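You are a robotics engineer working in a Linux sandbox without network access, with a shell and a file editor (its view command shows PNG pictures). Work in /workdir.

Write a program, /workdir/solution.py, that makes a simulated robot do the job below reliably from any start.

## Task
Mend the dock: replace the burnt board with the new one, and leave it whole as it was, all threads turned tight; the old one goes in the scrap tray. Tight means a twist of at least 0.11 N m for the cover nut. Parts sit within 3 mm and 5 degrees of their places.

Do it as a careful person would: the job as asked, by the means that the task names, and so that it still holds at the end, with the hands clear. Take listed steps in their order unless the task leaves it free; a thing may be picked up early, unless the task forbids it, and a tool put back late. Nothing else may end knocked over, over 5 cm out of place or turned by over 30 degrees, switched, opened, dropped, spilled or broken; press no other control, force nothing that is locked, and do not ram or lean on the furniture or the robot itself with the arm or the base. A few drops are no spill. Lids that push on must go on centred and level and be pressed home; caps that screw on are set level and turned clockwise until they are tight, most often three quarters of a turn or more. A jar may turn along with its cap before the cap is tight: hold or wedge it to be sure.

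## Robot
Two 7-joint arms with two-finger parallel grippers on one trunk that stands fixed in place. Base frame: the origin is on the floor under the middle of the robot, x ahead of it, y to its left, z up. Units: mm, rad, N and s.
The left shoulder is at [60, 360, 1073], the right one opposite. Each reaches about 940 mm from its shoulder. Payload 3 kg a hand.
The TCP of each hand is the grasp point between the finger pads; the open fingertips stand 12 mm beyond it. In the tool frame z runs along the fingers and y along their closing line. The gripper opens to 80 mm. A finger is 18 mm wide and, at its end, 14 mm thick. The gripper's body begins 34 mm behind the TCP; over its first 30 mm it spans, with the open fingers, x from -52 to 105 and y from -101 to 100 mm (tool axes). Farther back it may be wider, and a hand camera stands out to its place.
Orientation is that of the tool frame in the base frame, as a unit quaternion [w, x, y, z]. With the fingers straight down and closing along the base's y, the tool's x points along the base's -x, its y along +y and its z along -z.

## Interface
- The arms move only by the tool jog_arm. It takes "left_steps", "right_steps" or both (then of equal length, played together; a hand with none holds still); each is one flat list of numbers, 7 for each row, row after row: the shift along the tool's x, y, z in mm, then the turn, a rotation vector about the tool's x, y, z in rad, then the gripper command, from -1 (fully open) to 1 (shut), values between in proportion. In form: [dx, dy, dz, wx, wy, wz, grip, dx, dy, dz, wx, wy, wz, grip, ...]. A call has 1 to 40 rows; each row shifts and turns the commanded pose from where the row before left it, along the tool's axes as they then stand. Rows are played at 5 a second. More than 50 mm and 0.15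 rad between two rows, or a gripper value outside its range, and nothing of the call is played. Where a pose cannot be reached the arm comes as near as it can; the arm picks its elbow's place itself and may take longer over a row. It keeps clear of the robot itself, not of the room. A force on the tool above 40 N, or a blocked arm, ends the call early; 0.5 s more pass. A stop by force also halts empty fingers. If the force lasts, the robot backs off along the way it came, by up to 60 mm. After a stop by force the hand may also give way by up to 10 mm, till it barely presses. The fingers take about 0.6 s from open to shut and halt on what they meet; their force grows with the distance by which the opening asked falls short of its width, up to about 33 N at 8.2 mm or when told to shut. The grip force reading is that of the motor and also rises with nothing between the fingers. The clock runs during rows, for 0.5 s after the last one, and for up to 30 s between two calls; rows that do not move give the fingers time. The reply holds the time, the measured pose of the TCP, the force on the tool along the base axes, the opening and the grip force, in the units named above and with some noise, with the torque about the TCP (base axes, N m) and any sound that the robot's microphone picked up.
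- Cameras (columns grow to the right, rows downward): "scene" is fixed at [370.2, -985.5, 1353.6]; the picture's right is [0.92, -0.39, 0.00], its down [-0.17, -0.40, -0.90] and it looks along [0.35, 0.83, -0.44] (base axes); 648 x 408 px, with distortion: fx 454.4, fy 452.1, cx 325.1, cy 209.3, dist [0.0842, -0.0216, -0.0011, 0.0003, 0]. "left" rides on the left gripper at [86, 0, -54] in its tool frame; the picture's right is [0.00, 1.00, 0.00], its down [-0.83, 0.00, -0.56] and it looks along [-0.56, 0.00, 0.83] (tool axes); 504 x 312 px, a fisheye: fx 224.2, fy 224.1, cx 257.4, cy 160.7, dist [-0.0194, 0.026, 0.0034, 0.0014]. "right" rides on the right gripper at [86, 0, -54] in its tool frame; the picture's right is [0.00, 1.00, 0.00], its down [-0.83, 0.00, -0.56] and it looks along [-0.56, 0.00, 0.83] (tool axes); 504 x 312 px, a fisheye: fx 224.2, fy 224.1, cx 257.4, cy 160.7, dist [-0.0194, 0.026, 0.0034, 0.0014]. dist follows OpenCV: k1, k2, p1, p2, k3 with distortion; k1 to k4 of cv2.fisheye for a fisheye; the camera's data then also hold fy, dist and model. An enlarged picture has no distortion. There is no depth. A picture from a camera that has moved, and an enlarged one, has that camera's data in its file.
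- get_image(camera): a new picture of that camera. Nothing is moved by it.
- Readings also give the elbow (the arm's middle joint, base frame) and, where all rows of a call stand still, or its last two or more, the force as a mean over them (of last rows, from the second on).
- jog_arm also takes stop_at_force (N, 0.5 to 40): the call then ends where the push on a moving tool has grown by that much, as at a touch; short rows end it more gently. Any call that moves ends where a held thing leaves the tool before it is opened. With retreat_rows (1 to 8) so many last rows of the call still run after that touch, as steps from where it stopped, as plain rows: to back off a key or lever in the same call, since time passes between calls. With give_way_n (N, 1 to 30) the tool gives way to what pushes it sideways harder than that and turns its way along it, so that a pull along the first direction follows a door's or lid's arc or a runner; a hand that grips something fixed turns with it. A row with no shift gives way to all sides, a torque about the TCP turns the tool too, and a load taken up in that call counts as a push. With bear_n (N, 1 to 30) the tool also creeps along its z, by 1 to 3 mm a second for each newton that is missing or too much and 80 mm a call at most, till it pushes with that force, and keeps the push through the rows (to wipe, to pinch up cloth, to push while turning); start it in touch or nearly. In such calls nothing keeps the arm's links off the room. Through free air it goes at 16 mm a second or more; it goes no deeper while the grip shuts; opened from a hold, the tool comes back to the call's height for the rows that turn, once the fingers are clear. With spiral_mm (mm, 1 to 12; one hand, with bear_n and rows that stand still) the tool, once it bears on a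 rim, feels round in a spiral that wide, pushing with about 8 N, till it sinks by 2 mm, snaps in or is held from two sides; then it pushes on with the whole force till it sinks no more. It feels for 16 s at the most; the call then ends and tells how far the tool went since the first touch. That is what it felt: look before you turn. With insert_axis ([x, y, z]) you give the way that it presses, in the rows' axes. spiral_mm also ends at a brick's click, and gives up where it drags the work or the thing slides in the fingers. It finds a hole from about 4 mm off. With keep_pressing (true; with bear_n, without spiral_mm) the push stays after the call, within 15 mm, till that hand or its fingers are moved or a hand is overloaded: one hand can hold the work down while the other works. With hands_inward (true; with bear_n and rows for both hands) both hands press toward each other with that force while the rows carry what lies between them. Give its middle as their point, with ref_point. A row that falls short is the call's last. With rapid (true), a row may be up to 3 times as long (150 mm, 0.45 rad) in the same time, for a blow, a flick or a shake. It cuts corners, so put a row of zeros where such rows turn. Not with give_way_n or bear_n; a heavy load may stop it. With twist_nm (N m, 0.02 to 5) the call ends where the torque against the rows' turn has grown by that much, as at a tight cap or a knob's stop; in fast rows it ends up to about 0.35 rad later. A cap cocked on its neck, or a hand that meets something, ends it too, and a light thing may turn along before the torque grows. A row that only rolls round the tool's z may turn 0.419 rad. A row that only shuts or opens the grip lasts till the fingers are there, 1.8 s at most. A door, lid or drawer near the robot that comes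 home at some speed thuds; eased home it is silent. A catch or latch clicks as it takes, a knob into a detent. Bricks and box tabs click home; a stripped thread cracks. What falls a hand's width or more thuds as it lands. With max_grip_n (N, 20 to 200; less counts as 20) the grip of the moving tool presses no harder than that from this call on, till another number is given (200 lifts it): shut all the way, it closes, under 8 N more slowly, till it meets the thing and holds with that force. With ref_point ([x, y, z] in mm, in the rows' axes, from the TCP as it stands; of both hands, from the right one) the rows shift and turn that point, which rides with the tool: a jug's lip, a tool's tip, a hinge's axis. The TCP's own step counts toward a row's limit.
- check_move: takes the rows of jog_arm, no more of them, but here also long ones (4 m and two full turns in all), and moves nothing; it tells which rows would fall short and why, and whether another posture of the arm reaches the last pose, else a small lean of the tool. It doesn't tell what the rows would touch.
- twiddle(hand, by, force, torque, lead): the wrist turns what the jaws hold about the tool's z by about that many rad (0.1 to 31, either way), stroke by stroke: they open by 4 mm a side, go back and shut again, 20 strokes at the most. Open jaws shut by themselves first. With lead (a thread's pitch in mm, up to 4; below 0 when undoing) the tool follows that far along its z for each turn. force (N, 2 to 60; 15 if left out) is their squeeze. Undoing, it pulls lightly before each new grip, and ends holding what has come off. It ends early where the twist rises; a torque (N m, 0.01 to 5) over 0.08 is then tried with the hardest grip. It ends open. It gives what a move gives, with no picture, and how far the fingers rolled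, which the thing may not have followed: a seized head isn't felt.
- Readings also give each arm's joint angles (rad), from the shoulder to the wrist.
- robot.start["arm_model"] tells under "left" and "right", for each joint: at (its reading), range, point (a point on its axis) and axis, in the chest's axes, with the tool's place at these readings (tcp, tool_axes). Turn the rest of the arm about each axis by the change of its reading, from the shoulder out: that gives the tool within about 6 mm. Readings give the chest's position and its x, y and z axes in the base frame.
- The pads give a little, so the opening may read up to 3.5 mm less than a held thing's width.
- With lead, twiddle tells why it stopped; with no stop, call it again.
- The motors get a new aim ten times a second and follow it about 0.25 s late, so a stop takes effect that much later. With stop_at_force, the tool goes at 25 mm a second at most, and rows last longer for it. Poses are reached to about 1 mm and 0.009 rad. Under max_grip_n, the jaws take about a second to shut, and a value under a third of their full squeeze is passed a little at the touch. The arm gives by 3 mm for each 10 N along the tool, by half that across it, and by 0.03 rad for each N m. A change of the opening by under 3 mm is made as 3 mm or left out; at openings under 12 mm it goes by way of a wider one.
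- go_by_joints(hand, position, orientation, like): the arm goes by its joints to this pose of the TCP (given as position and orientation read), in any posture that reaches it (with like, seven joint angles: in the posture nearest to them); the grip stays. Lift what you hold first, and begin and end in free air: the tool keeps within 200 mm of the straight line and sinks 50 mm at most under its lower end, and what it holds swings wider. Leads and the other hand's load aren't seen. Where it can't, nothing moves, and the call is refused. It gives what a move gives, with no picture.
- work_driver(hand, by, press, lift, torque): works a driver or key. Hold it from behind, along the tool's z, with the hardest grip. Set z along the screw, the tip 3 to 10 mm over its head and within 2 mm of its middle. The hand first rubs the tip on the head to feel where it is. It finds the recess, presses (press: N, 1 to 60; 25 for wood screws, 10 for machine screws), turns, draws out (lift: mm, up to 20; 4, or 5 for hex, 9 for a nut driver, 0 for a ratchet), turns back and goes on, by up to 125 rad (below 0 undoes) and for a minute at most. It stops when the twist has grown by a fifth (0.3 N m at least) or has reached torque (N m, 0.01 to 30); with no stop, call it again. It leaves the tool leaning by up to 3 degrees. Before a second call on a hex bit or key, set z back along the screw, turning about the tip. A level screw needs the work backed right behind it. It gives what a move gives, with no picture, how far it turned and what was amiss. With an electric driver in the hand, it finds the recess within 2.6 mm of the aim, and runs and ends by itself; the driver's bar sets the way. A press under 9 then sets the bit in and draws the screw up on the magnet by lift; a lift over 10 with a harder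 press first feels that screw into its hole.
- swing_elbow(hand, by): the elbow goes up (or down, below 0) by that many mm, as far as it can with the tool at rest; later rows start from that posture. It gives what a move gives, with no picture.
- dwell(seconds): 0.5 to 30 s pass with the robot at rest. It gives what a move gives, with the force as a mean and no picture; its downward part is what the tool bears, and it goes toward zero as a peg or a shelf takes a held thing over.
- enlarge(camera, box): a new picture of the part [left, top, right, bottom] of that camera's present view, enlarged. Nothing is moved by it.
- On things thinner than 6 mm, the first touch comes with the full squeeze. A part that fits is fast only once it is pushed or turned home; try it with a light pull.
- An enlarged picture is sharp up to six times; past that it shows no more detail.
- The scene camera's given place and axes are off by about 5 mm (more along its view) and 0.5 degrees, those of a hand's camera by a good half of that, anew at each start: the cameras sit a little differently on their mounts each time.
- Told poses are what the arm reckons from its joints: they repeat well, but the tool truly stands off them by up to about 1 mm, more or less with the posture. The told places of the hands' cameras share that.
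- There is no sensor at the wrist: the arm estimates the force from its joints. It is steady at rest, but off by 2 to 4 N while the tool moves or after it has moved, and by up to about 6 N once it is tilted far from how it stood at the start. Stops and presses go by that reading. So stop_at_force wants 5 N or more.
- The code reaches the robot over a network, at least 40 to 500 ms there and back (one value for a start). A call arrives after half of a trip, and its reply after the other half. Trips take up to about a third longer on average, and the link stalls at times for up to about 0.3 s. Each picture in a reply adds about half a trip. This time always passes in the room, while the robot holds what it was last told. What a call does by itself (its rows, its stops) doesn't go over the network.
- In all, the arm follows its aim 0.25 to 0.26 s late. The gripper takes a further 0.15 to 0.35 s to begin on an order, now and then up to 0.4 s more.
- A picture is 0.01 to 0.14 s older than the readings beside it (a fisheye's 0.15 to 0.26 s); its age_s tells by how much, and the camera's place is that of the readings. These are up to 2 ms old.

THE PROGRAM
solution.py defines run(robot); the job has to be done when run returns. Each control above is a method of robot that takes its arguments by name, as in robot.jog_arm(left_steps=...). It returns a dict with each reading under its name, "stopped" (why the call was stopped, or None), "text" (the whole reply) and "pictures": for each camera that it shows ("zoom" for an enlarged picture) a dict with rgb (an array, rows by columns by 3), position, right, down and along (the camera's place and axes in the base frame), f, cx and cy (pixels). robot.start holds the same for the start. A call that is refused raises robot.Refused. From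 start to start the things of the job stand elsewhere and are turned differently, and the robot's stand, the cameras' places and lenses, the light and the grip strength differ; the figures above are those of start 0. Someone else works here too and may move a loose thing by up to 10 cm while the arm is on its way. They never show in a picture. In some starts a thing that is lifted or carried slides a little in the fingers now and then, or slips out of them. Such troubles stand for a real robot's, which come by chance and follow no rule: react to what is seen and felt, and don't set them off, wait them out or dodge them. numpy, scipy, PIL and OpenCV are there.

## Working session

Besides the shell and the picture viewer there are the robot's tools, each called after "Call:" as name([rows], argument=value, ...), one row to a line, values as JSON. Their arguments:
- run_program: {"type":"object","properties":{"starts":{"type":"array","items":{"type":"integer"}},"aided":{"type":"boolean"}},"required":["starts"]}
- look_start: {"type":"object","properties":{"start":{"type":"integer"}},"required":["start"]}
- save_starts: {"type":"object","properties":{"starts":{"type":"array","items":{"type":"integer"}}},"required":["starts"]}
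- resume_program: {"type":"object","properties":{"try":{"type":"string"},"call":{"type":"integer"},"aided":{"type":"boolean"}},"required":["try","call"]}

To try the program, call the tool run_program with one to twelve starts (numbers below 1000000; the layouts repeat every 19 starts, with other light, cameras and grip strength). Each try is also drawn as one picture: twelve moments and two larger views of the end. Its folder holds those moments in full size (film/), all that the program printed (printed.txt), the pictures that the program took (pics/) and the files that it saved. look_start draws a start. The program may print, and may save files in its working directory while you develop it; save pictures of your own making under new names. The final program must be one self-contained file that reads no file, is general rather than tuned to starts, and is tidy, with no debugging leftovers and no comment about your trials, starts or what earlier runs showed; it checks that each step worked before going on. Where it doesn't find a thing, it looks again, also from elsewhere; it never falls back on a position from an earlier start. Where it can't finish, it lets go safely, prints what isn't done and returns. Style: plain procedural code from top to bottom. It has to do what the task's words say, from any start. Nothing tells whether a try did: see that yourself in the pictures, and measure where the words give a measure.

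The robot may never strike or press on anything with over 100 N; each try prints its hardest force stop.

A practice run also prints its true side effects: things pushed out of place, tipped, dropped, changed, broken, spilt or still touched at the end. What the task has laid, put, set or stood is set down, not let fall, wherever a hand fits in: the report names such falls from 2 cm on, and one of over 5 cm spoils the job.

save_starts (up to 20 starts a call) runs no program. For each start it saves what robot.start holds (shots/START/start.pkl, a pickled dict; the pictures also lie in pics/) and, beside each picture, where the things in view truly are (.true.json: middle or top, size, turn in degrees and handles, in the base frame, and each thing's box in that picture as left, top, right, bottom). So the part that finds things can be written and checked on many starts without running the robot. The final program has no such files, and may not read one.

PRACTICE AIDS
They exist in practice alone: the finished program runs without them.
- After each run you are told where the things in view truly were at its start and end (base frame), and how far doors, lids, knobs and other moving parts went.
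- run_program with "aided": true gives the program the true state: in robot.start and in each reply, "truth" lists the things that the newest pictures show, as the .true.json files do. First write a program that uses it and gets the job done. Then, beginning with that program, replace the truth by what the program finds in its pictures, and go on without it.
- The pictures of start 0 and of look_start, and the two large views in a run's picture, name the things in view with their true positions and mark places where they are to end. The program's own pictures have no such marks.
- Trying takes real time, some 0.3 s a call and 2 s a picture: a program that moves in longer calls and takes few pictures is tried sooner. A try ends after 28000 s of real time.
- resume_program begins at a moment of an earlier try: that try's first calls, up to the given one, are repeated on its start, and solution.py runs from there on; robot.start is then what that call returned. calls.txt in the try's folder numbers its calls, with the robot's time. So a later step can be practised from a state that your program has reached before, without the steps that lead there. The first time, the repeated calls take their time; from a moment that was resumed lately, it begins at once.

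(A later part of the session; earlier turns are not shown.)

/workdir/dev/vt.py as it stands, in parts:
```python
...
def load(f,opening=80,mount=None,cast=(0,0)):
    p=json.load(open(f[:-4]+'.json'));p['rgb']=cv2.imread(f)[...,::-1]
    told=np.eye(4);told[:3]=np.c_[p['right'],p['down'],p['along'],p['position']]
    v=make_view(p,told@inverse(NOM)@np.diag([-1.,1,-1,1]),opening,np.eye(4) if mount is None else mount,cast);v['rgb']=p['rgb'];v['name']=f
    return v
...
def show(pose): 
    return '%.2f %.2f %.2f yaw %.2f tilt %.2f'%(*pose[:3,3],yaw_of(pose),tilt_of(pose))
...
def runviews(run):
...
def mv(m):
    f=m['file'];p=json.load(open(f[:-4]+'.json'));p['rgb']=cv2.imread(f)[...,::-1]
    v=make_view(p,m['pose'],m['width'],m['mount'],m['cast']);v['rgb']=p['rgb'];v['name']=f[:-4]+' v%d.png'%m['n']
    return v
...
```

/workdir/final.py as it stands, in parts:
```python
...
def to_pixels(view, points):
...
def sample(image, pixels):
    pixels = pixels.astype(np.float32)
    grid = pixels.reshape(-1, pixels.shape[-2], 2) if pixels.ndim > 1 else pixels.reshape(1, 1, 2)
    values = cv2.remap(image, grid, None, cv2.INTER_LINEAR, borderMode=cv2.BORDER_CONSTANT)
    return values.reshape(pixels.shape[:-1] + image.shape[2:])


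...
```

```bash
cd /workdir && cat dev/dbg.py dev/drop.py dev/lg.sh dev/pl.py dev/vt.py dev/sv.py dev/gm.py dev/ed.py; ls; ls dev; ls runs 2>/dev/null | tail -40
```

```text
# ---- development logging
import time as _t, sys as _sys, traceback as _tb
np.set_printoptions(precision=2,suppress=True,linewidth=200)
def _show(p): return 'None' if p is None else '%.1f %.1f %.1f y%.1f t%.1f'%(*p[:3,3],yaw_of(p),tilt_of(p))
def _mname(model):
    if model is STUD: return 'stud'
    for k,t in SHAPES.items():
        for i,sh in enumerate(t):
            if sh['model'] is model: return k+('#%d'%i if i else '')
    return '..'
def _fmt(a):
    if isinstance(a,np.ndarray): return '['+_show(a)+']' if a.shape==(4,4) else str(a) if a.size<7 else '..'
    if isinstance(a,dict):
        if 'hand' in a: return '{%s turn%s op%s odd%s tilt%.0f}'%(a['hand'],a.get('turn'),a['opening'],a.get('odd'),tilt_of(a['pose']) if 'pose' in a else 0)
        if 'model' in a: return _mname(a['model'])
        return 'v%s'%a.get('n','')
    if isinstance(a,list) and a and isinstance(a[0],dict) and 'hand' in a[0]: return '%d ways'%len(a)
    if isinstance(a,list): return _mname(a) if not(a and isinstance(a[0],dict) and 'told' in a[0]) else 'v'+'+'.join(str(v['n']) for v in a)
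    if isinstance(a,tuple): return '('+', '.join(_fmt(x) for x in a)+')'
    if isinstance(a,float): return '%.2f'%a
    if callable(a): return ''
    return str(a)
_depth=[0];_n=[0];_quiet=[0]
def _log(*a): print('%6.1f'%state['readings']['clock'],' '*_depth[0]+' '.join(str(x) for x in a))
def _wrap(name,enter=False):
    f=globals()[name]
    def g(*a,**k):
        if enter: _log('>',name,*[_fmt(x) for x in a],'c%d'%_n[0])
        _depth[0]+=1;_quiet[0]+=name=='identify'
        try: r=f(*a,**k)
        finally: _depth[0]-=1;_quiet[0]-=name=='identify'
        if not enter or r is not None: _log(name,*([] if enter else [_fmt(x) for x in a]),'->',_fmt(r))
        return r
    g.__name__=name;globals()[name]=g
_call=call
def call(control,**k):
    r=_call(control,**k);_n[0]+=1
    if control=='twiddle': _log('twiddle',k['by'],r['stopped'],r.get('fingers rolled'),_show(hand_pose(k['hand'])),jaw_width(k['hand']))
    elif r.get('stopped') or any('reach' in x for x in r):
        h=state['working'];s=r['stopped'] or ''
        _log('  stop:','touch' if 'as much as was asked' in s else s.split('): ')[-1][:60],[x for x in r if 'reach' in x] or '',_show(hand_pose(h)),jaw_width(h),'F',r.get(h+'_force'))
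    return r
_look=look;_meta=[]
def look(hand,corners=None):
    v=_look(hand,corners);v['n']=len(_meta);o=hands[hand]
    _meta.append(dict(n=v['n'],hand=hand,pose=hand_pose(hand),width=jaw_width(hand),mount=o['mount'],cast=o['cast'],told=v['told'],load=o['load'],hold=o.get('hold'),clock=state['readings']['clock'],fits=[],
        lshape=[s is shapes[o['load']] for s in SHAPES[o['load']]].index(True) if o['load'] else 0,places=dict(places),shapes={k:[s is x for s in SHAPES[k]].index(True) for k,x in shapes.items()}))
    return v
_ff=fit_from
def fit_from(views,model,guess,spread,prior=None,prior_spread=None):
    r=_ff(views,model,guess,spread,prior,prior_spread);nm=_mname(model)
    for v in views: _meta[v['n']]['fits'].append(dict(name=nm,guess=guess,pose=r[0],score=r[1],spread=spread,prior=prior,prior_spread=prior_spread,views=[w['n'] for w in views]))
    if not _quiet[0]: _log('  fit',_fmt(views),nm,_show(r[0]),'s%.2f'%r[1])
    return r
_mh=measure_hold
def measure_hold(hand):
    b=hands[hand]['hold']
    try: _mh(hand)
    finally: _log('hold',_show(inverse(hands[hand]['hold'])),'change',offset_between(b,hands[hand]['hold']))
_al=align
def align(hand,goal,tolerance=0.4):
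    n=_n[0];_al(hand,goal,tolerance);_log('align',_n[0]-n,offset_between(goal,hand_pose(hand))[:3])
_is=is_seated
def is_seated(name,slack=1.0):
    r=_is(name,slack)
    if slack<2: _log('SEATED',name,r,offset_between(seat_of(name),places[name]))
    return r
for _k in 'unscrew set_aside scrap fit screw_on close_on set_down lay_in_tray fit_in_dock push_home calibrate feel_height search find_dock park move_to_spot turn_over'.split(): _wrap(_k,True)
for _k in 'lower choose_spot solve_mount raise_camera identify close_range_bias'.split(): _wrap(_k)
_run=run
def run(robot):
    import pickle,io,contextlib
    t=_t.time();buf=open('log.txt','w',buffering=1)
    with contextlib.redirect_stdout(buf):
        try: _run(robot)
        except BaseException: print(_tb.format_exc())
    buf.close();pickle.dump(_meta,open('meta.pkl','wb'))
    L=open('log.txt').read().split('\n')
    print('\n'.join(l for l in L if l and not l[:6].replace('.','').strip().isdigit())[-1200:]);print('real',round(_t.time()-t))


# ---- development: injected drops
_rng=[None];_dropped={};_P=0.45
_call2=call
def call(control,**k):
    h=state['working'];own=hands.get(h,{})
    if _rng[0] is None: _rng[0]=np.random.default_rng(int(abs(state['readings']['left_position'][0]*1000+state['readings']['right_position'][1]*37)))
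    if control=='jog_arm' and own.get('load') and 'stop_at_force' not in k and len(k[h+'_steps'])>=7*8:
        key=own['load'],_step[0]
        if key not in _dropped:
            _dropped[key]=_rng[0].random()<_P
            if _dropped[key]:
                rows=np.reshape(k[h+'_steps'],(-1,7)).copy();n=_rng[0].integers(1,len(rows)-3)
                rows[n:,6]=1-min(80,own['width']+10)/40
                rows=rows[:n+3]
                r=_call2(control,**{h+'_steps':[float(x) for x in rows.ravel()]})
                print('DROP',key,'row',n,'at',_show(hand_pose(h)),'c%d'%_n[0]);_watch[0]=own['load']
                r=dict(r,stopped='the held thing left the tool');return r
    r=_call2(control,**k)
    if _watch[0] and r.get('truth'):
        w={'left nut':'cover nut','right nut':'cover nut','shield':'shield can','cover':'dock cover'}.get(_watch[0],_watch[0])
        T=r['truth'];T=T.get('things',[]) if isinstance(T,dict) else T
        t=[x for x in T if isinstance(x,dict) and x.get('name')==w]
        if t: _log('TRUTH',[{a:b for a,b in x.items() if a in('centre','yaw','tilt')} for x in t]);_watch[0]=None
    return r
_step=[None];_watch=[None]
_att=attempts
def attempts(step,name):
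    _step[0]=step.__name__,name
    return _att(step,name)
#!/bin/bash
# lg.sh RUN [from_time] [to_time]
awk -v a=${2:-0} -v b=${3:-99999} '{t=$1+0; if (t>0) last=t; if (last>=a && last<=b) print}' runs/$1/log.txt | sed -e 's/stopped in row [0-9]* ([a-z]* hand): the force on the tool changed by as much as was asked; the commanded pose now lies on the row.s line, as far along as the tool got \[\]/touch/' -e 's/stopped in row [0-9]* ([a-z]* hand): //' -e 's/; the commanded pose is now the measured one \[\]//' | cut -c1-170
# planning sandbox: load(run, n) sets places/hands
import sys
exec(open('/workdir/dev/vt.py').read())
for f in ('d_robot','e_look','f_job'): exec(open(f'/workdir/src/{f}.py').read())
def setup(run,n=-1):
    meta=runviews(run);m=meta[n]
    places.clear();places.update(m['places']);shapes.update({k:SHAPES[k][i] for k,i in m['shapes'].items()})
    for h in SIDES: hands[h]=dict(shoulder=np.array([60,360*SIDES[h],1073.]),aim=m['pose'],load=None)
    state.update({'working':m['hand'],'right end':min(places['tray'][1,3]-84,places['housing'][1,3]-170)})
    seats.update({"cover": pose_at([0, 0, RIM_HEIGHT]), "shield": pose_at([0, 0, 4.8]),"burnt board": pose_at([0, 0, 10]),"new board": pose_at([0, 0, 10]), "left nut": pose_at([-STUD_X, 0, COVER_TOP]),"right nut": pose_at([STUD_X, 0, COVER_TOP])})
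    ns=[k['n'] for k in meta[:m['n']+1] if 'zoom' not in k['file']][-2:]
    V=[mv(meta[k]) for k in ns];globals()['overview']=lambda *a,**k:(V.append(V.pop(0)),V[0])[1]
    globals()['use']=lambda h:h
    map_ground('left');return meta
import sys,json,time,glob,os,pickle
for f in ('a_head','b_models','c_vision'): exec(open(f'/workdir/src/{f}.py').read())
np.set_printoptions(precision=2,suppress=True,linewidth=200)
a_=np.radians(34.26)
NOM=np.eye(4);NOM[:3]=np.c_[[0,1,0],[-np.cos(a_),0,-np.sin(a_)],[-np.sin(a_),0,np.cos(a_)],[86,0,-54]]
def load(f,opening=80,mount=None,cast=(0,0)):
    p=json.load(open(f[:-4]+'.json'));p['rgb']=cv2.imread(f)[...,::-1]
    told=np.eye(4);told[:3]=np.c_[p['right'],p['down'],p['along'],p['position']]
    v=make_view(p,told@inverse(NOM)@np.diag([-1.,1,-1,1]),opening,np.eye(4) if mount is None else mount,cast);v['rgb']=p['rgb'];v['name']=f
    return v
def P1(n): return glob.glob(f'/workdir/runs/0*_start1/pics/{n:03d}_[zl]*.png')[0]
def show(pose): 
    return '%.2f %.2f %.2f yaw %.2f tilt %.2f'%(*pose[:3,3],yaw_of(pose),tilt_of(pose))
def overlay(v,items,Z=2,crop=True,size=500):
    im=v['rgb'][...,::-1].astype(np.float32);im=255*(im/255)**0.7
    im[v['seen']<1]*=[1,0.6,1]
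    im=cv2.resize(im.astype(np.uint8),None,fx=Z,fy=Z,interpolation=cv2.INTER_CUBIC);al=[]
    for model,pose in items:
        pts=edge_samples(model,eye_in(v,pose))[0];px=(to_pixels(v,carry_points(pose,pts))+0.5)*Z-0.5;al.append(px)
        for q in px: cv2.circle(im,(int(q[0]*16),int(q[1]*16)),20,(0,0,255),-1,cv2.LINE_AA,4)
    if crop and al:
        al=np.concatenate(al);lo=np.maximum(al.min(0)-25,0);hi=np.minimum(al.max(0)+25,im.shape[1::-1]);c=(lo+hi)/2;r=max((hi-lo).max()/2,20)
        M=np.array([[size/2/r,0,size/2-c[0]*size/2/r],[0,size/2/r,size/2-c[1]*size/2/r]]);im=cv2.warpAffine(im,M,(size,size),flags=cv2.INTER_AREA)
    cv2.putText(im,v['name'].split('/')[-3][-7:]+'/'+v['name'].split('/')[-1][:-4],(3,14),0,0.45,(0,255,255),1)
    return im
def sheet(ims,out,cols=4):
    while len(ims)%cols: ims=ims+[ims[0]*0]
    cv2.imwrite(out,np.vstack([np.hstack(ims[i:i+cols]) for i in range(0,len(ims),cols)]))
def ortho(v,pose,z,span,res=10,gam=0.7):
    sx,sy=span
    X,Y=np.meshgrid(np.arange(-sx*res,sx*res+1)/res,np.arange(sy*res,-sy*res-1,-1)/res)
    px=to_pixels(v,carry_points(pose,np.stack([X,Y,X*0+z],-1)))
    im=cv2.remap(v['rgb'][...,::-1].copy(),px.astype(np.float32),None,cv2.INTER_CUBIC)
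    im=(255*(im/255.)**gam).astype(np.uint8)
    for x in range(-(sx//5)*5,sx+1,5):
        for y in range(-(sy//5)*5,sy+1,5):
            cv2.circle(im,(int((x+sx)*res),int((sy-y)*res)),2 if x%10==0 and y%10==0 else 1,(0,0,255) if x and y else (255,255,0),-1)
    return im
def resid(vs,model,poses):
    out={}
    for v,pose in zip(vs,poses):
        m=match_edges(v,model,pose,1.2);e=-edge_errors([m],pose)
        for p,ee,t in zip(m['points'],e,m['trust']):
            if t<0.5: continue
            for k,s in enumerate(model):
                d=s['planes'][:-2,:3]@p-s['planes'][:-2,3]
                if s['weight'] and abs(d.max())<0.01 and s['low']-.001<=p[2]<=s['high']+.001:
                    n=s['normals'][d.argmax()];side=['+x','+y','-x','-y'][int(np.round(np.arctan2(n[1],n[0])/np.pi*2))%4]
                    lv='T' if abs(p[2]-s['high'])<.001 else 'B' if abs(p[2]-s['low'])<.001 else 'V'
                    out.setdefault((k if len(model)<30 or k<2 else 2,s['colour']),{}).setdefault(side+lv if lv!='V' else 'V',[]).append(ee)
    for k in sorted(out): print('  ',k,' '.join('%s %.2f(%d)'%(a,np.median(b),len(b)) for a,b in sorted(out[k].items())))

def runviews(run):
    d=f'/workdir/runs/{run}';meta=pickle.load(open(d+'/meta.pkl','rb'))
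    fs=sorted(f for f in glob.glob(d+'/pics/*.png'))
    js={f:json.load(open(f[:-4]+'.json')) for f in fs}
    fs=[f for f in fs if not f.split('/')[-1].startswith('000_')]
    k=0
    for m in meta:
        while k<len(fs) and not (np.allclose(js[fs[k]]['position'],m['told'][:3,3],atol=0.06) and np.allclose(js[fs[k]]['along'],m['told'][:3,2],atol=2e-3)): k+=1
        m['file']=fs[k] if k<len(fs) else None;k+=1
    return meta
def mv(m):
    f=m['file'];p=json.load(open(f[:-4]+'.json'));p['rgb']=cv2.imread(f)[...,::-1]
    v=make_view(p,m['pose'],m['width'],m['mount'],m['cast']);v['rgb']=p['rgb'];v['name']=f[:-4]+' v%d.png'%m['n']
    return v
def masked(m):
    v=mv(m)
    if m['load']:
        for solid in SHAPES[m['load']][m.get('lshape',0)]['solid']: v=hide(v,carry_points(m['pose']@m['hold'],solid['corners']*1.04))
    return v
def model_of(name):
    if name=='stud': return STUD
    n,_,k=name.partition('#');return SHAPES[n][int(k or 0)]['model']
# sv.py OUT run:n,n,... [run:n..]  -> sheet of views with their best fit
exec(open('/workdir/dev/vt.py').read())
ims=[];raw='raw' in sys.argv;size=480
for a in sys.argv[2:]:
    if ':' not in a: continue
    run,ns=a.split(':');meta=runviews(run)
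    for n in map(int,ns.split(',')):
        m=meta[n];v=mv(m)
        it=[]
        if m['fits'] and not raw:
            b=max(m['fits'],key=lambda f:f['score']);it=[(model_of(b['name']),b['pose'])]
            if m['load'] and m['load']!=b['name'] and not('nut' in m['load'] and 'nut' in b['name']): v=masked(m)
        if raw: v['seen'][:]=1
        im=overlay(v,it,crop=False);s=min(640/im.shape[1],size/im.shape[0]);im=cv2.resize(im,None,fx=s,fy=s,interpolation=cv2.INTER_AREA)
        o=np.zeros((size,640,3),np.uint8);o[:im.shape[0],:im.shape[1]]=im[:size,:640];cv2.putText(o,run[-7:]+' v%d'%n,(5,size-8),0,0.6,(0,255,255),1);ims.append(o)
sheet(ims,sys.argv[1],min(3,len(ims)) if len(ims)!=4 else 2)
# gm.py OUT run:n1,n2 ... -> ortho ground picture with bare map
import sys
exec(open('/workdir/dev/vt.py').read())
for f in ('d_robot','e_look','f_job'): exec(open(f'/workdir/src/{f}.py').read())
def setup(meta,m):
    places.clear();places.update(m['places']);shapes.update({k:SHAPES[k][i] for k,i in m['shapes'].items()})
ims=[]
for a in sys.argv[2:]:
    run,ns=a.split(':');meta=runviews(run)
    if ns=='last': ns=[m['n'] for m in meta if 'zoom' not in m['file']][-2:]
    else: ns=list(map(int,ns.split(',')))
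    setup(meta,meta[ns[-1]]);V=[mv(meta[n]) for n in ns];it=iter(V)
    overview=lambda *a,**k: next(it)
    g=map_ground('left');G=g['grid']
    fine=cv2.resize(G,None,fx=3,fy=3,interpolation=cv2.INTER_LINEAR);im=np.zeros(fine.shape,np.uint8)
    for v in V:
        px=to_pixels(v,fine-[0,0,4]);s=sample(v['seen'],px)>0.5;im[s]=sample(np.ascontiguousarray(v['rgb'][...,::-1]),px)[s]
    im=(255*(im/255.)**0.7).astype(np.uint8);b=cv2.resize(g['bare'],None,fx=3,fy=3,interpolation=cv2.INTER_NEAREST)>0
    im2=im.copy();im2[~b]=im2[~b]*[0.5,0.3,1]
    o=np.vstack([im[::-1,::-1],im2[::-1,::-1]]).copy();cv2.putText(o,'%s x%d..%d y%d..%d'%(run,G[0,0,0],G[-1,0,0],G[0,-1,1],G[0,0,1]),(5,20),0,0.7,(0,255,255),2);ims.append(o)
sheet(ims,sys.argv[1],2)
def sub(f,a,b,n=1):
    f={'a':'src/a_head.py','b':'src/b_models.py','c':'src/c_vision.py','d':'src/d_robot.py','e':'src/e_look.py','f':'src/f_job.py'}.get(f,f)
    s=open(f).read();assert s.count(a)>=1,(f,a)
    assert n==0 or s.count(a)==1,('many',f,a)
    open(f,'w').write(s.replace(a,b))
__pycache__
dev
final.py
pics
runs
shots
solution.py
src
start0
H1.npy
M1.npy
build.sh
col.py
dbg.py
diag.py
drop.py
e1.py
e10.py
e11.py
e2.py
e3.py
e4.py
e5.py
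e6.py
e7.py
e8.py
e9.py
ed.py
gm.py
lg.sh
lib0.py
mont.py
pl.py
prof.py
src_v1
src_v2
src_v3
sv.py
t1.py
t10.py
t11.py
t12.py
t13.py
t14.py
t2.py
t3.py
t4.py
t5.py
t6.py
t7.py
t8.py
t9.py
tab.py
vt.py
x_lean.py
x_settle.py
014_start15
014_start3
015_start1
016_start1
017_start1
017_start10
017_start15
017_start3
018_start0
018_start11
018_start15
018_start2
018_start6
018_start7
019_start10
019_start11
019_start12
019_start13
019_start14
019_start15
019_start16
019_start4
019_start5
019_start7
019_start8
019_start9
020_start17
020_start18
020_start20
020_start22
020_start23
020_start25
020_start27
020_start28
020_start31
020_start33
020_start35
020_start5
021_start0
022_start28
```

View /workdir/start0/pics/000_scene.png

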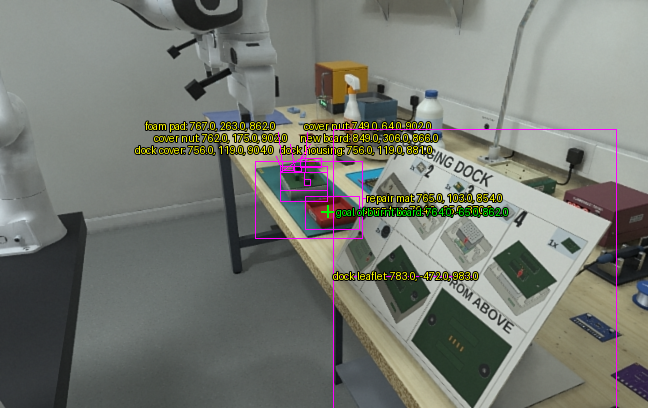

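```bash
cd /workdir && mkdir -p /tmp/m && OMP_NUM_THREADS=1 python3 dev/gm.py /tmp/m/a.png 020_start25:last 020_start18:last 020_start31:last 020_start17:last; cat dev/prof.py | head -40; python3 -c "
import json;d=json.load(open('/workdir/shots/0/pics/000_scene.true.json')) if False else None
import glob;print(glob.glob('/workdir/shots/0/*'),glob.glob('/workdir/shots/0/pics/*'))"
```

```text
def run(robot):
    import pickle
    prepare(robot)
    cam=robot.start['pictures']['scene'];eye=np.array(cam['position']);al=np.array(cam['along']);dn=np.array(cam['down']);rt=np.array(cam['right'])
    state['working']='right'
    out=[]
    p=eye+al*400-dn*0
    base=np.eye(4);base[:3,0]=rt;base[:3,1]=al;base[:3,2]=-dn;base[:3,3]=p+dn*20
    set_jaws('right',58)
    go('right',raised(hands['right']['aim'],100))
    for roll in (0,90,180):
        go('right',base@pose_at([0,0,0],roll))
        for box_ in ([140,20,510,270],[270,150,380,260]):
            r=robot.enlarge(camera='scene',box=box_)['pictures']['zoom']
            out.append((hand_pose('right'),jaw_width('right'),{k:np.array(v) for k,v in r.items()}))
    pickle.dump(out,open('prof.pkl','wb'))
['/workdir/shots/0/start.pkl', '/workdir/shots/0/pics'] ['/workdir/shots/0/pics/000_scene.png', '/workdir/shots/0/pics/000_left.json', '/workdir/shots/0/pics/000_left.png', '/workdir/shots/0/pics/000_scene.json', '/workdir/shots/0/pics/000_scene.true.json', '/workdir/shots/0/pics/000_right.true.json', '/workdir/shots/0/pics/000_right.png', '/workdir/shots/0/pics/000_left.true.json', '/workdir/shots/0/pics/000_right.json']
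```

View /tmp/m/a.png

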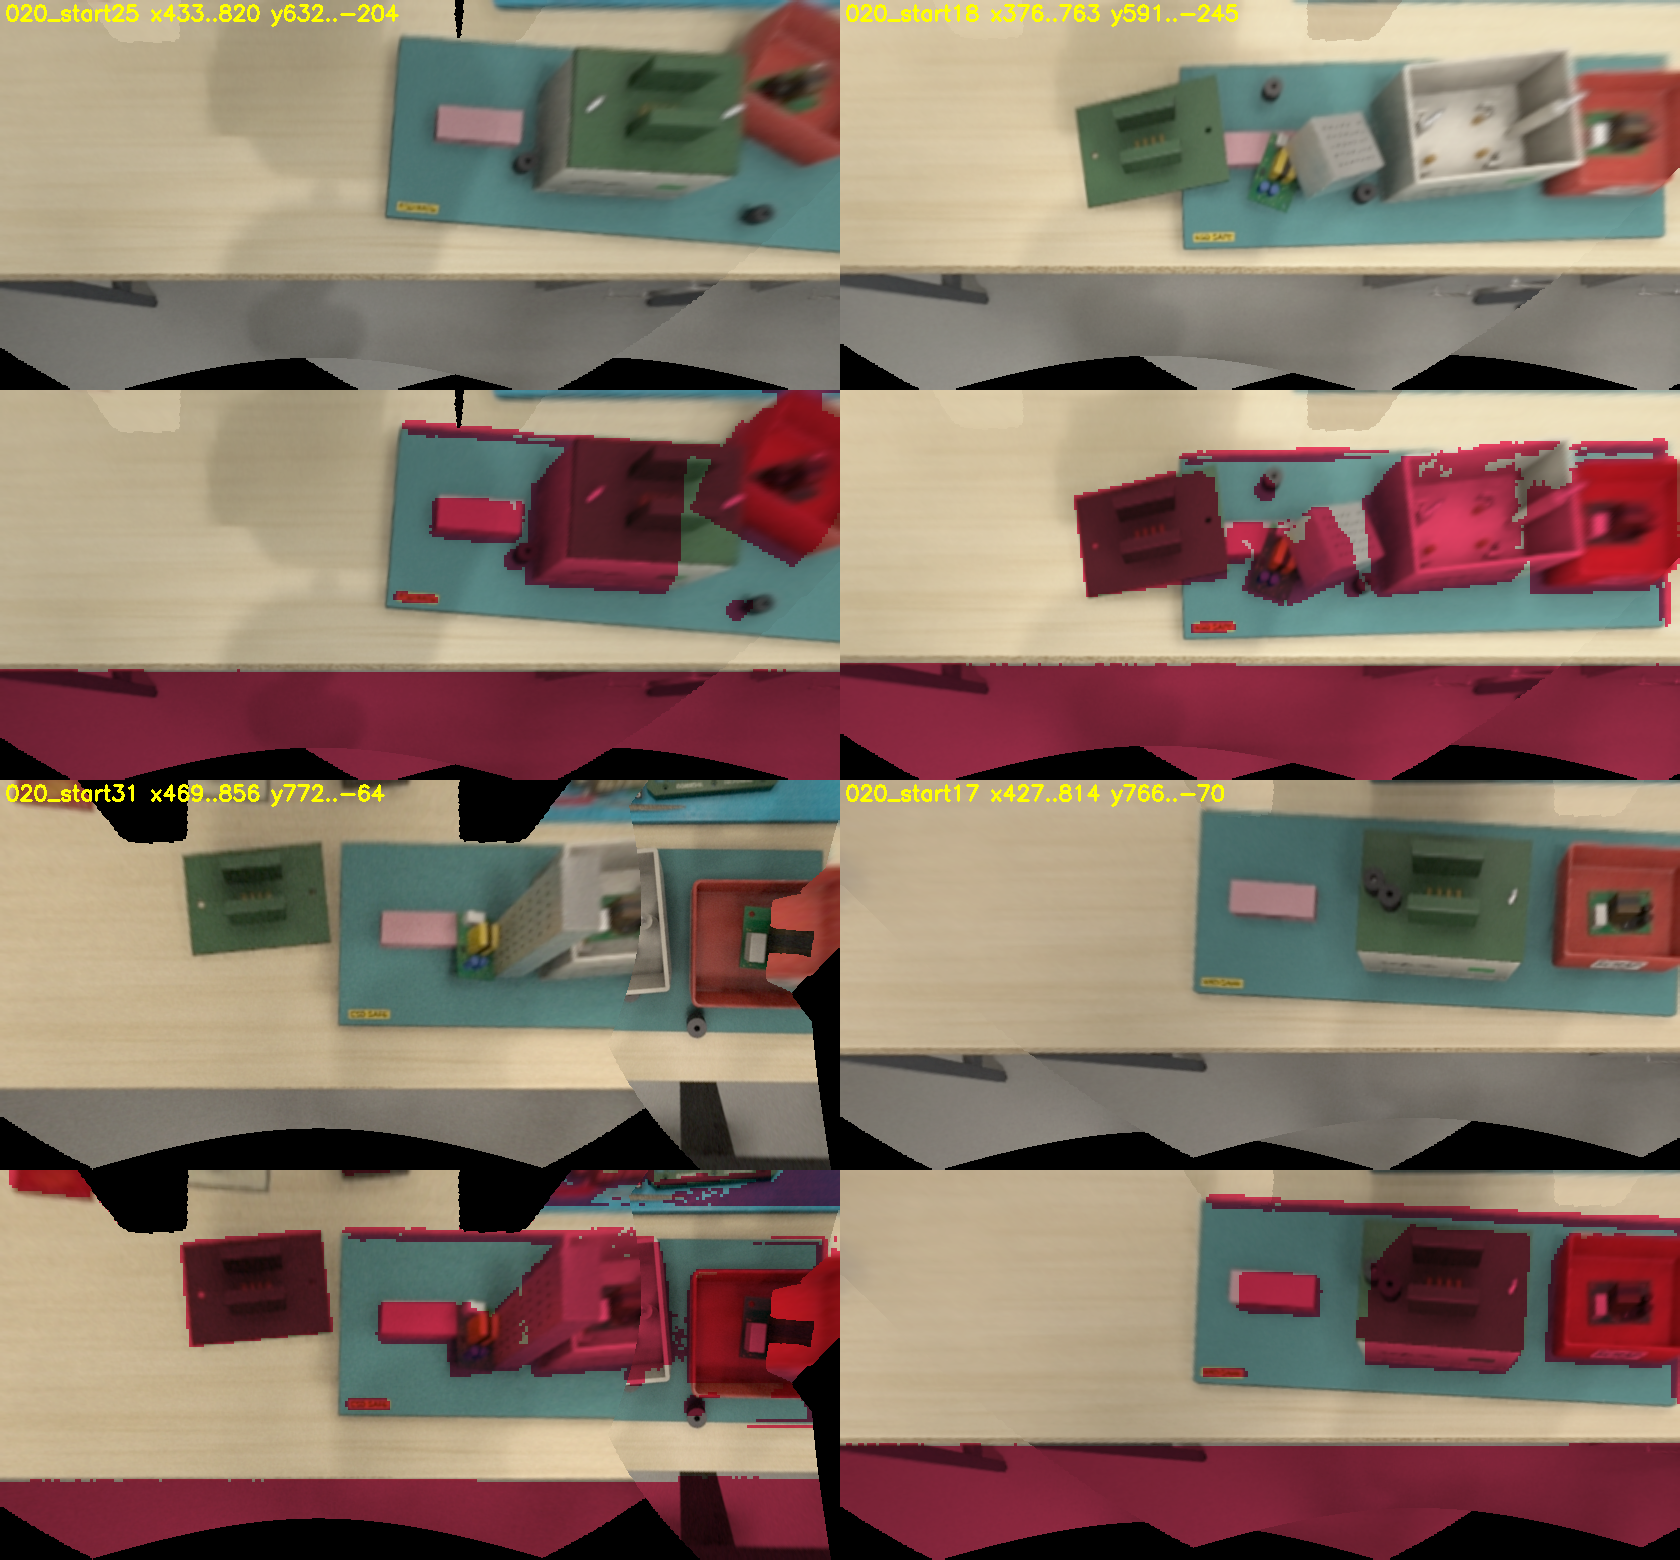

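```bash
cd /workdir && python3 -c "
import json
d=json.load(open('shots/0/pics/000_scene.true.json'))
T=d['things'] if isinstance(d,dict) else d
for t in T: print({k:v for k,v in t.items() if k!='box'})
" | cut -c1-260; ls runs/021_start0 runs/021_start0/pics runs/022_start28
```

```text
{'name': 'dock housing', 'centre': [756.0, 119.0, 881.0], 'size': [140.0, 100.0, 47.0], 'yaw': -96.0, 'tilt': 0, 'foot_top_z': [858.0, 905.0]}
{'name': 'new board', 'centre': [849.0, 306.0, 866.0], 'size': [60.0, 42.0, 16.0], 'yaw': 170.0, 'tilt': 0, 'foot_top_z': [858.0, 874.0]}
{'name': 'dock cover', 'centre': [756.0, 119.0, 904.0], 'size': [140.0, 100.0, 22.0], 'yaw': -96.0, 'tilt': 0, 'foot_top_z': [893.0, 915.0]}
{'name': 'cover nut', 'centre': [762.0, 175.0, 902.0], 'size': [18.0, 18.0, 11.0], 'yaw': -96.0, 'tilt': 0, 'foot_top_z': [897.0, 908.0]}
{'name': 'cover nut', 'centre': [749.0, 64.0, 902.0], 'size': [18.0, 18.0, 11.0], 'yaw': -96.0, 'tilt': 0, 'foot_top_z': [897.0, 908.0]}
{'name': 'scrap tray', 'top': [764.0, -65.0, 862.0], 'size': [104.0, 90.0], 'yaw': -91.0}
{'name': 'foam pad', 'centre': [767.0, 263.0, 862.0], 'size': [80.0, 30.0, 8.0], 'yaw': -91.0, 'tilt': 0, 'foot_top_z': [858.0, 866.0]}
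{'name': 'scrap tray', 'centre': [764.0, -65.0, 870.0], 'size': [115.0, 100.0, 24.0], 'yaw': -91.0, 'tilt': 0, 'foot_top_z': [858.0, 882.0]}
{'name': 'repair mat', 'centre': [765.0, 103.0, 854.0], 'size': [480.0, 180.0, 8.0], 'yaw': -91.0, 'tilt': 0, 'foot_top_z': [850.0, 858.0]}
{'name': 'dock leaflet', 'centre': [783.0, -472.0, 983.0], 'size': [420.0, 193.0, 265.0], 'yaw': -88.0, 'tilt': 0, 'foot_top_z': [850.0, 1115.0]}
runs/021_start0:
calls.txt
film
film.png
pics
printed.txt
prof.pkl
solution.py

runs/021_start0/pics:
000_left.json
000_left.png
000_right.json
000_right.png
000_scene.json
000_scene.png
005_zoom.json
005_zoom.png
006_zoom.json
006_zoom.png
009_zoom.json
009_zoom.png
010_zoom.json
010_zoom.png
013_zoom.json
013_zoom.png
014_zoom.json
014_zoom.png

runs/022_start28:
calls.txt
film
film.png
printed.txt
solution.py
```

```bash
cd /workdir && cat dev/diag.py; cat > /tmp/pink.py <<'E'
exec(open('/workdir/dev/vt.py').read())
import glob,os
for d in sorted(glob.glob('/workdir/runs/019*')+glob.glob('/workdir/runs/020*')):
    run=os.path.basename(d);meta=runviews(run)
    m=[m for m in meta if m['file'] and 'zoom' not in m['file'] and 'new board' in m['places']][1]
    v=mv(m);a,b,c=v['channels']
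    h=m['places']['housing']
    g=np.stack(np.meshgrid(np.arange(-80,80,2.),np.arange(80,260,2.),[8.],indexing='ij'),-1)[:,:,0]+h[:3,3]
    px=to_pixels(v,g);A,B,C=[sample(x,px) for x in (a,b,c)];s=sample(v['seen'],px)>.9
    k=s&(A<-0.08)&(A>-0.6)&(B<0.08)&(C>90)
    print(run,k.sum()*4,np.percentile(A[k],[5,50,95]),np.percentile(B[k],[5,50,95]),np.percentile(C[k],[5,50,95]),show(m['places']['new board']))
E
OMP_NUM_THREADS=1 python3 /tmp/pink.py
```

```text
def run(robot):
    s=robot.start
    print({k:v for k,v in s.items() if 'joint' in k or 'elbow' in k or 'position' in k or 'orient' in k})
    r=robot.check_move(left_steps=[16,-45,0,0,0,0,-1]);print(r['text'][-600:])
    r=robot.jog_arm(left_steps=[8,-22,0,0,0,0,-1]*2);print(r['text'][:900])
    r=robot.go_by_joints(hand='left',position=[520,-126,1048],orientation=[0,0,1,0],like=[0.017, -0.124, 0.007, 2.018, 0.002, 1.248, 0.024]);print(r['text'][:900])
019_start10 2576 [-0.33 -0.3  -0.15] [-0.03 -0.02  0.01] [118.42 187.89 223.46] 666.89 186.60 862.18 yaw 14.12 tilt 7.15
019_start11 2132 [-0.32 -0.3  -0.14] [-0.02 -0.02  0.02] [107.25 187.09 202.11] 723.79 119.88 863.59 yaw -26.55 tilt 9.74
019_start12 2224 [-0.34 -0.31 -0.21] [-0.03 -0.02 -0.  ] [115.68 168.62 201.51] 685.50 305.27 863.40 yaw -175.45 tilt 13.29
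019_start13 2540 [-0.34 -0.33 -0.17] [-0.03 -0.02 -0.01] [111.46 157.19 159.42] 650.84 176.58 857.66 yaw 79.40 tilt 0.90
019_start14 2428 [-0.34 -0.33 -0.2 ] [-0.02 -0.02  0.  ] [ 98.41 153.87 161.4 ] 747.14 254.94 862.11 yaw -34.75 tilt 7.14
019_start15 2480 [-0.35 -0.32 -0.19] [-0.03 -0.02 -0.01] [106.67 143.62 171.7 ] 702.43 138.78 858.53 yaw 99.95 tilt 0.67
019_start16 2688 [-0.34 -0.33 -0.15] [-0.03 -0.02 -0.  ] [105.98 165.18 173.9 ] 585.89 273.28 858.51 yaw -116.92 tilt 0.77
019_start4 2672 [-0.33 -0.31 -0.16] [-0.03 -0.02 -0.  ] [113.48 175.69 186.6 ] 867.23 351.63 859.76 yaw -76.67 tilt 0.30
019_start5 2396 [-0.32 -0.31 -0.13] [-0.02 -0.02 -0.  ] [121.5  191.91 211.01] 631.27 250.90 863.93 yaw -41.47 tilt 11.16
019_start7 2620 [-0.32 -0.31 -0.15] [-0.02 -0.02 -0.01] [118.21 195.05 196.82] 645.61 121.52 857.89 yaw 21.74 tilt 1.12
019_start8 2448 [-0.36 -0.34 -0.18] [-0.04 -0.02 -0.  ] [101.59 134.32 137.52] 729.15 282.01 850.05 yaw -155.98 tilt 0.48
019_start9 2672 [-0.33 -0.31 -0.17] [-0.03 -0.02 -0.  ] [106.18 160.79 176.11] 503.62 165.48 858.97 yaw 141.86 tilt 0.45
020_start17 2492 [-0.35 -0.34 -0.21] [-0.03 -0.02 -0.  ] [102.94 161.19 169.01] 723.29 297.31 863.54 yaw 39.55 tilt 7.87
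020_start18 1328 [-0.32 -0.31 -0.15] [-0.03 -0.02  0.02] [115.16 164.77 176.4 ] 587.01 158.53 864.86 yaw 159.84 tilt 11.27
020_start20 2544 [-0.34 -0.33 -0.17] [-0.03 -0.02 -0.  ] [110.23 168.94 171.6 ] 641.61 360.14 858.41 yaw -21.14 tilt 0.83
020_start22 2652 [-0.33 -0.31 -0.17] [-0.03 -0.02 -0.01] [109.08 173.17 206.36] 788.66 355.56 858.67 yaw 14.43 tilt 0.09
020_start23 2628 [-0.34 -0.32 -0.15] [-0.03 -0.02 -0.01] [105.41 161.26 168.2 ] 868.84 350.48 859.85 yaw -76.83 tilt 0.35
020_start25 2588 [-0.35 -0.33 -0.16] [-0.03 -0.02 -0.  ] [106.68 151.63 162.75] 772.54 -6.76 856.81 yaw -166.16 tilt 10.71
020_start27 2532 [-0.34 -0.33 -0.17] [-0.04 -0.03 -0.02] [103.84 149.39 151.75] 728.88 280.56 849.67 yaw -156.02 tilt 0.42
020_start28 2696 [-0.32 -0.3  -0.13] [-0.03 -0.02 -0.  ] [108.85 171.92 193.9 ] 503.49 164.84 857.19 yaw 141.39 tilt 0.52
020_start31 2224 [-0.36 -0.34 -0.2 ] [-0.04 -0.03 -0.01] [ 97.18 143.59 157.6 ] 685.40 305.55 863.56 yaw -175.83 tilt 13.42
020_start33 2476 [-0.32 -0.3  -0.17] [-0.04 -0.03 -0.  ] [100.97 160.97 167.97] 747.19 254.91 864.13 yaw -34.86 tilt 7.10
020_start35 2676 [-0.33 -0.32 -0.14] [-0.02 -0.02 -0.  ] [114.33 200.16 213.57] 585.23 272.52 858.85 yaw -116.89 tilt 0.61
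020_start5 2304 [-0.32 -0.31 -0.18] [-0.02 -0.02  0.  ] [115.99 191.43 213.5 ] 631.24 250.95 863.74 yaw -41.46 tilt 11.12
```

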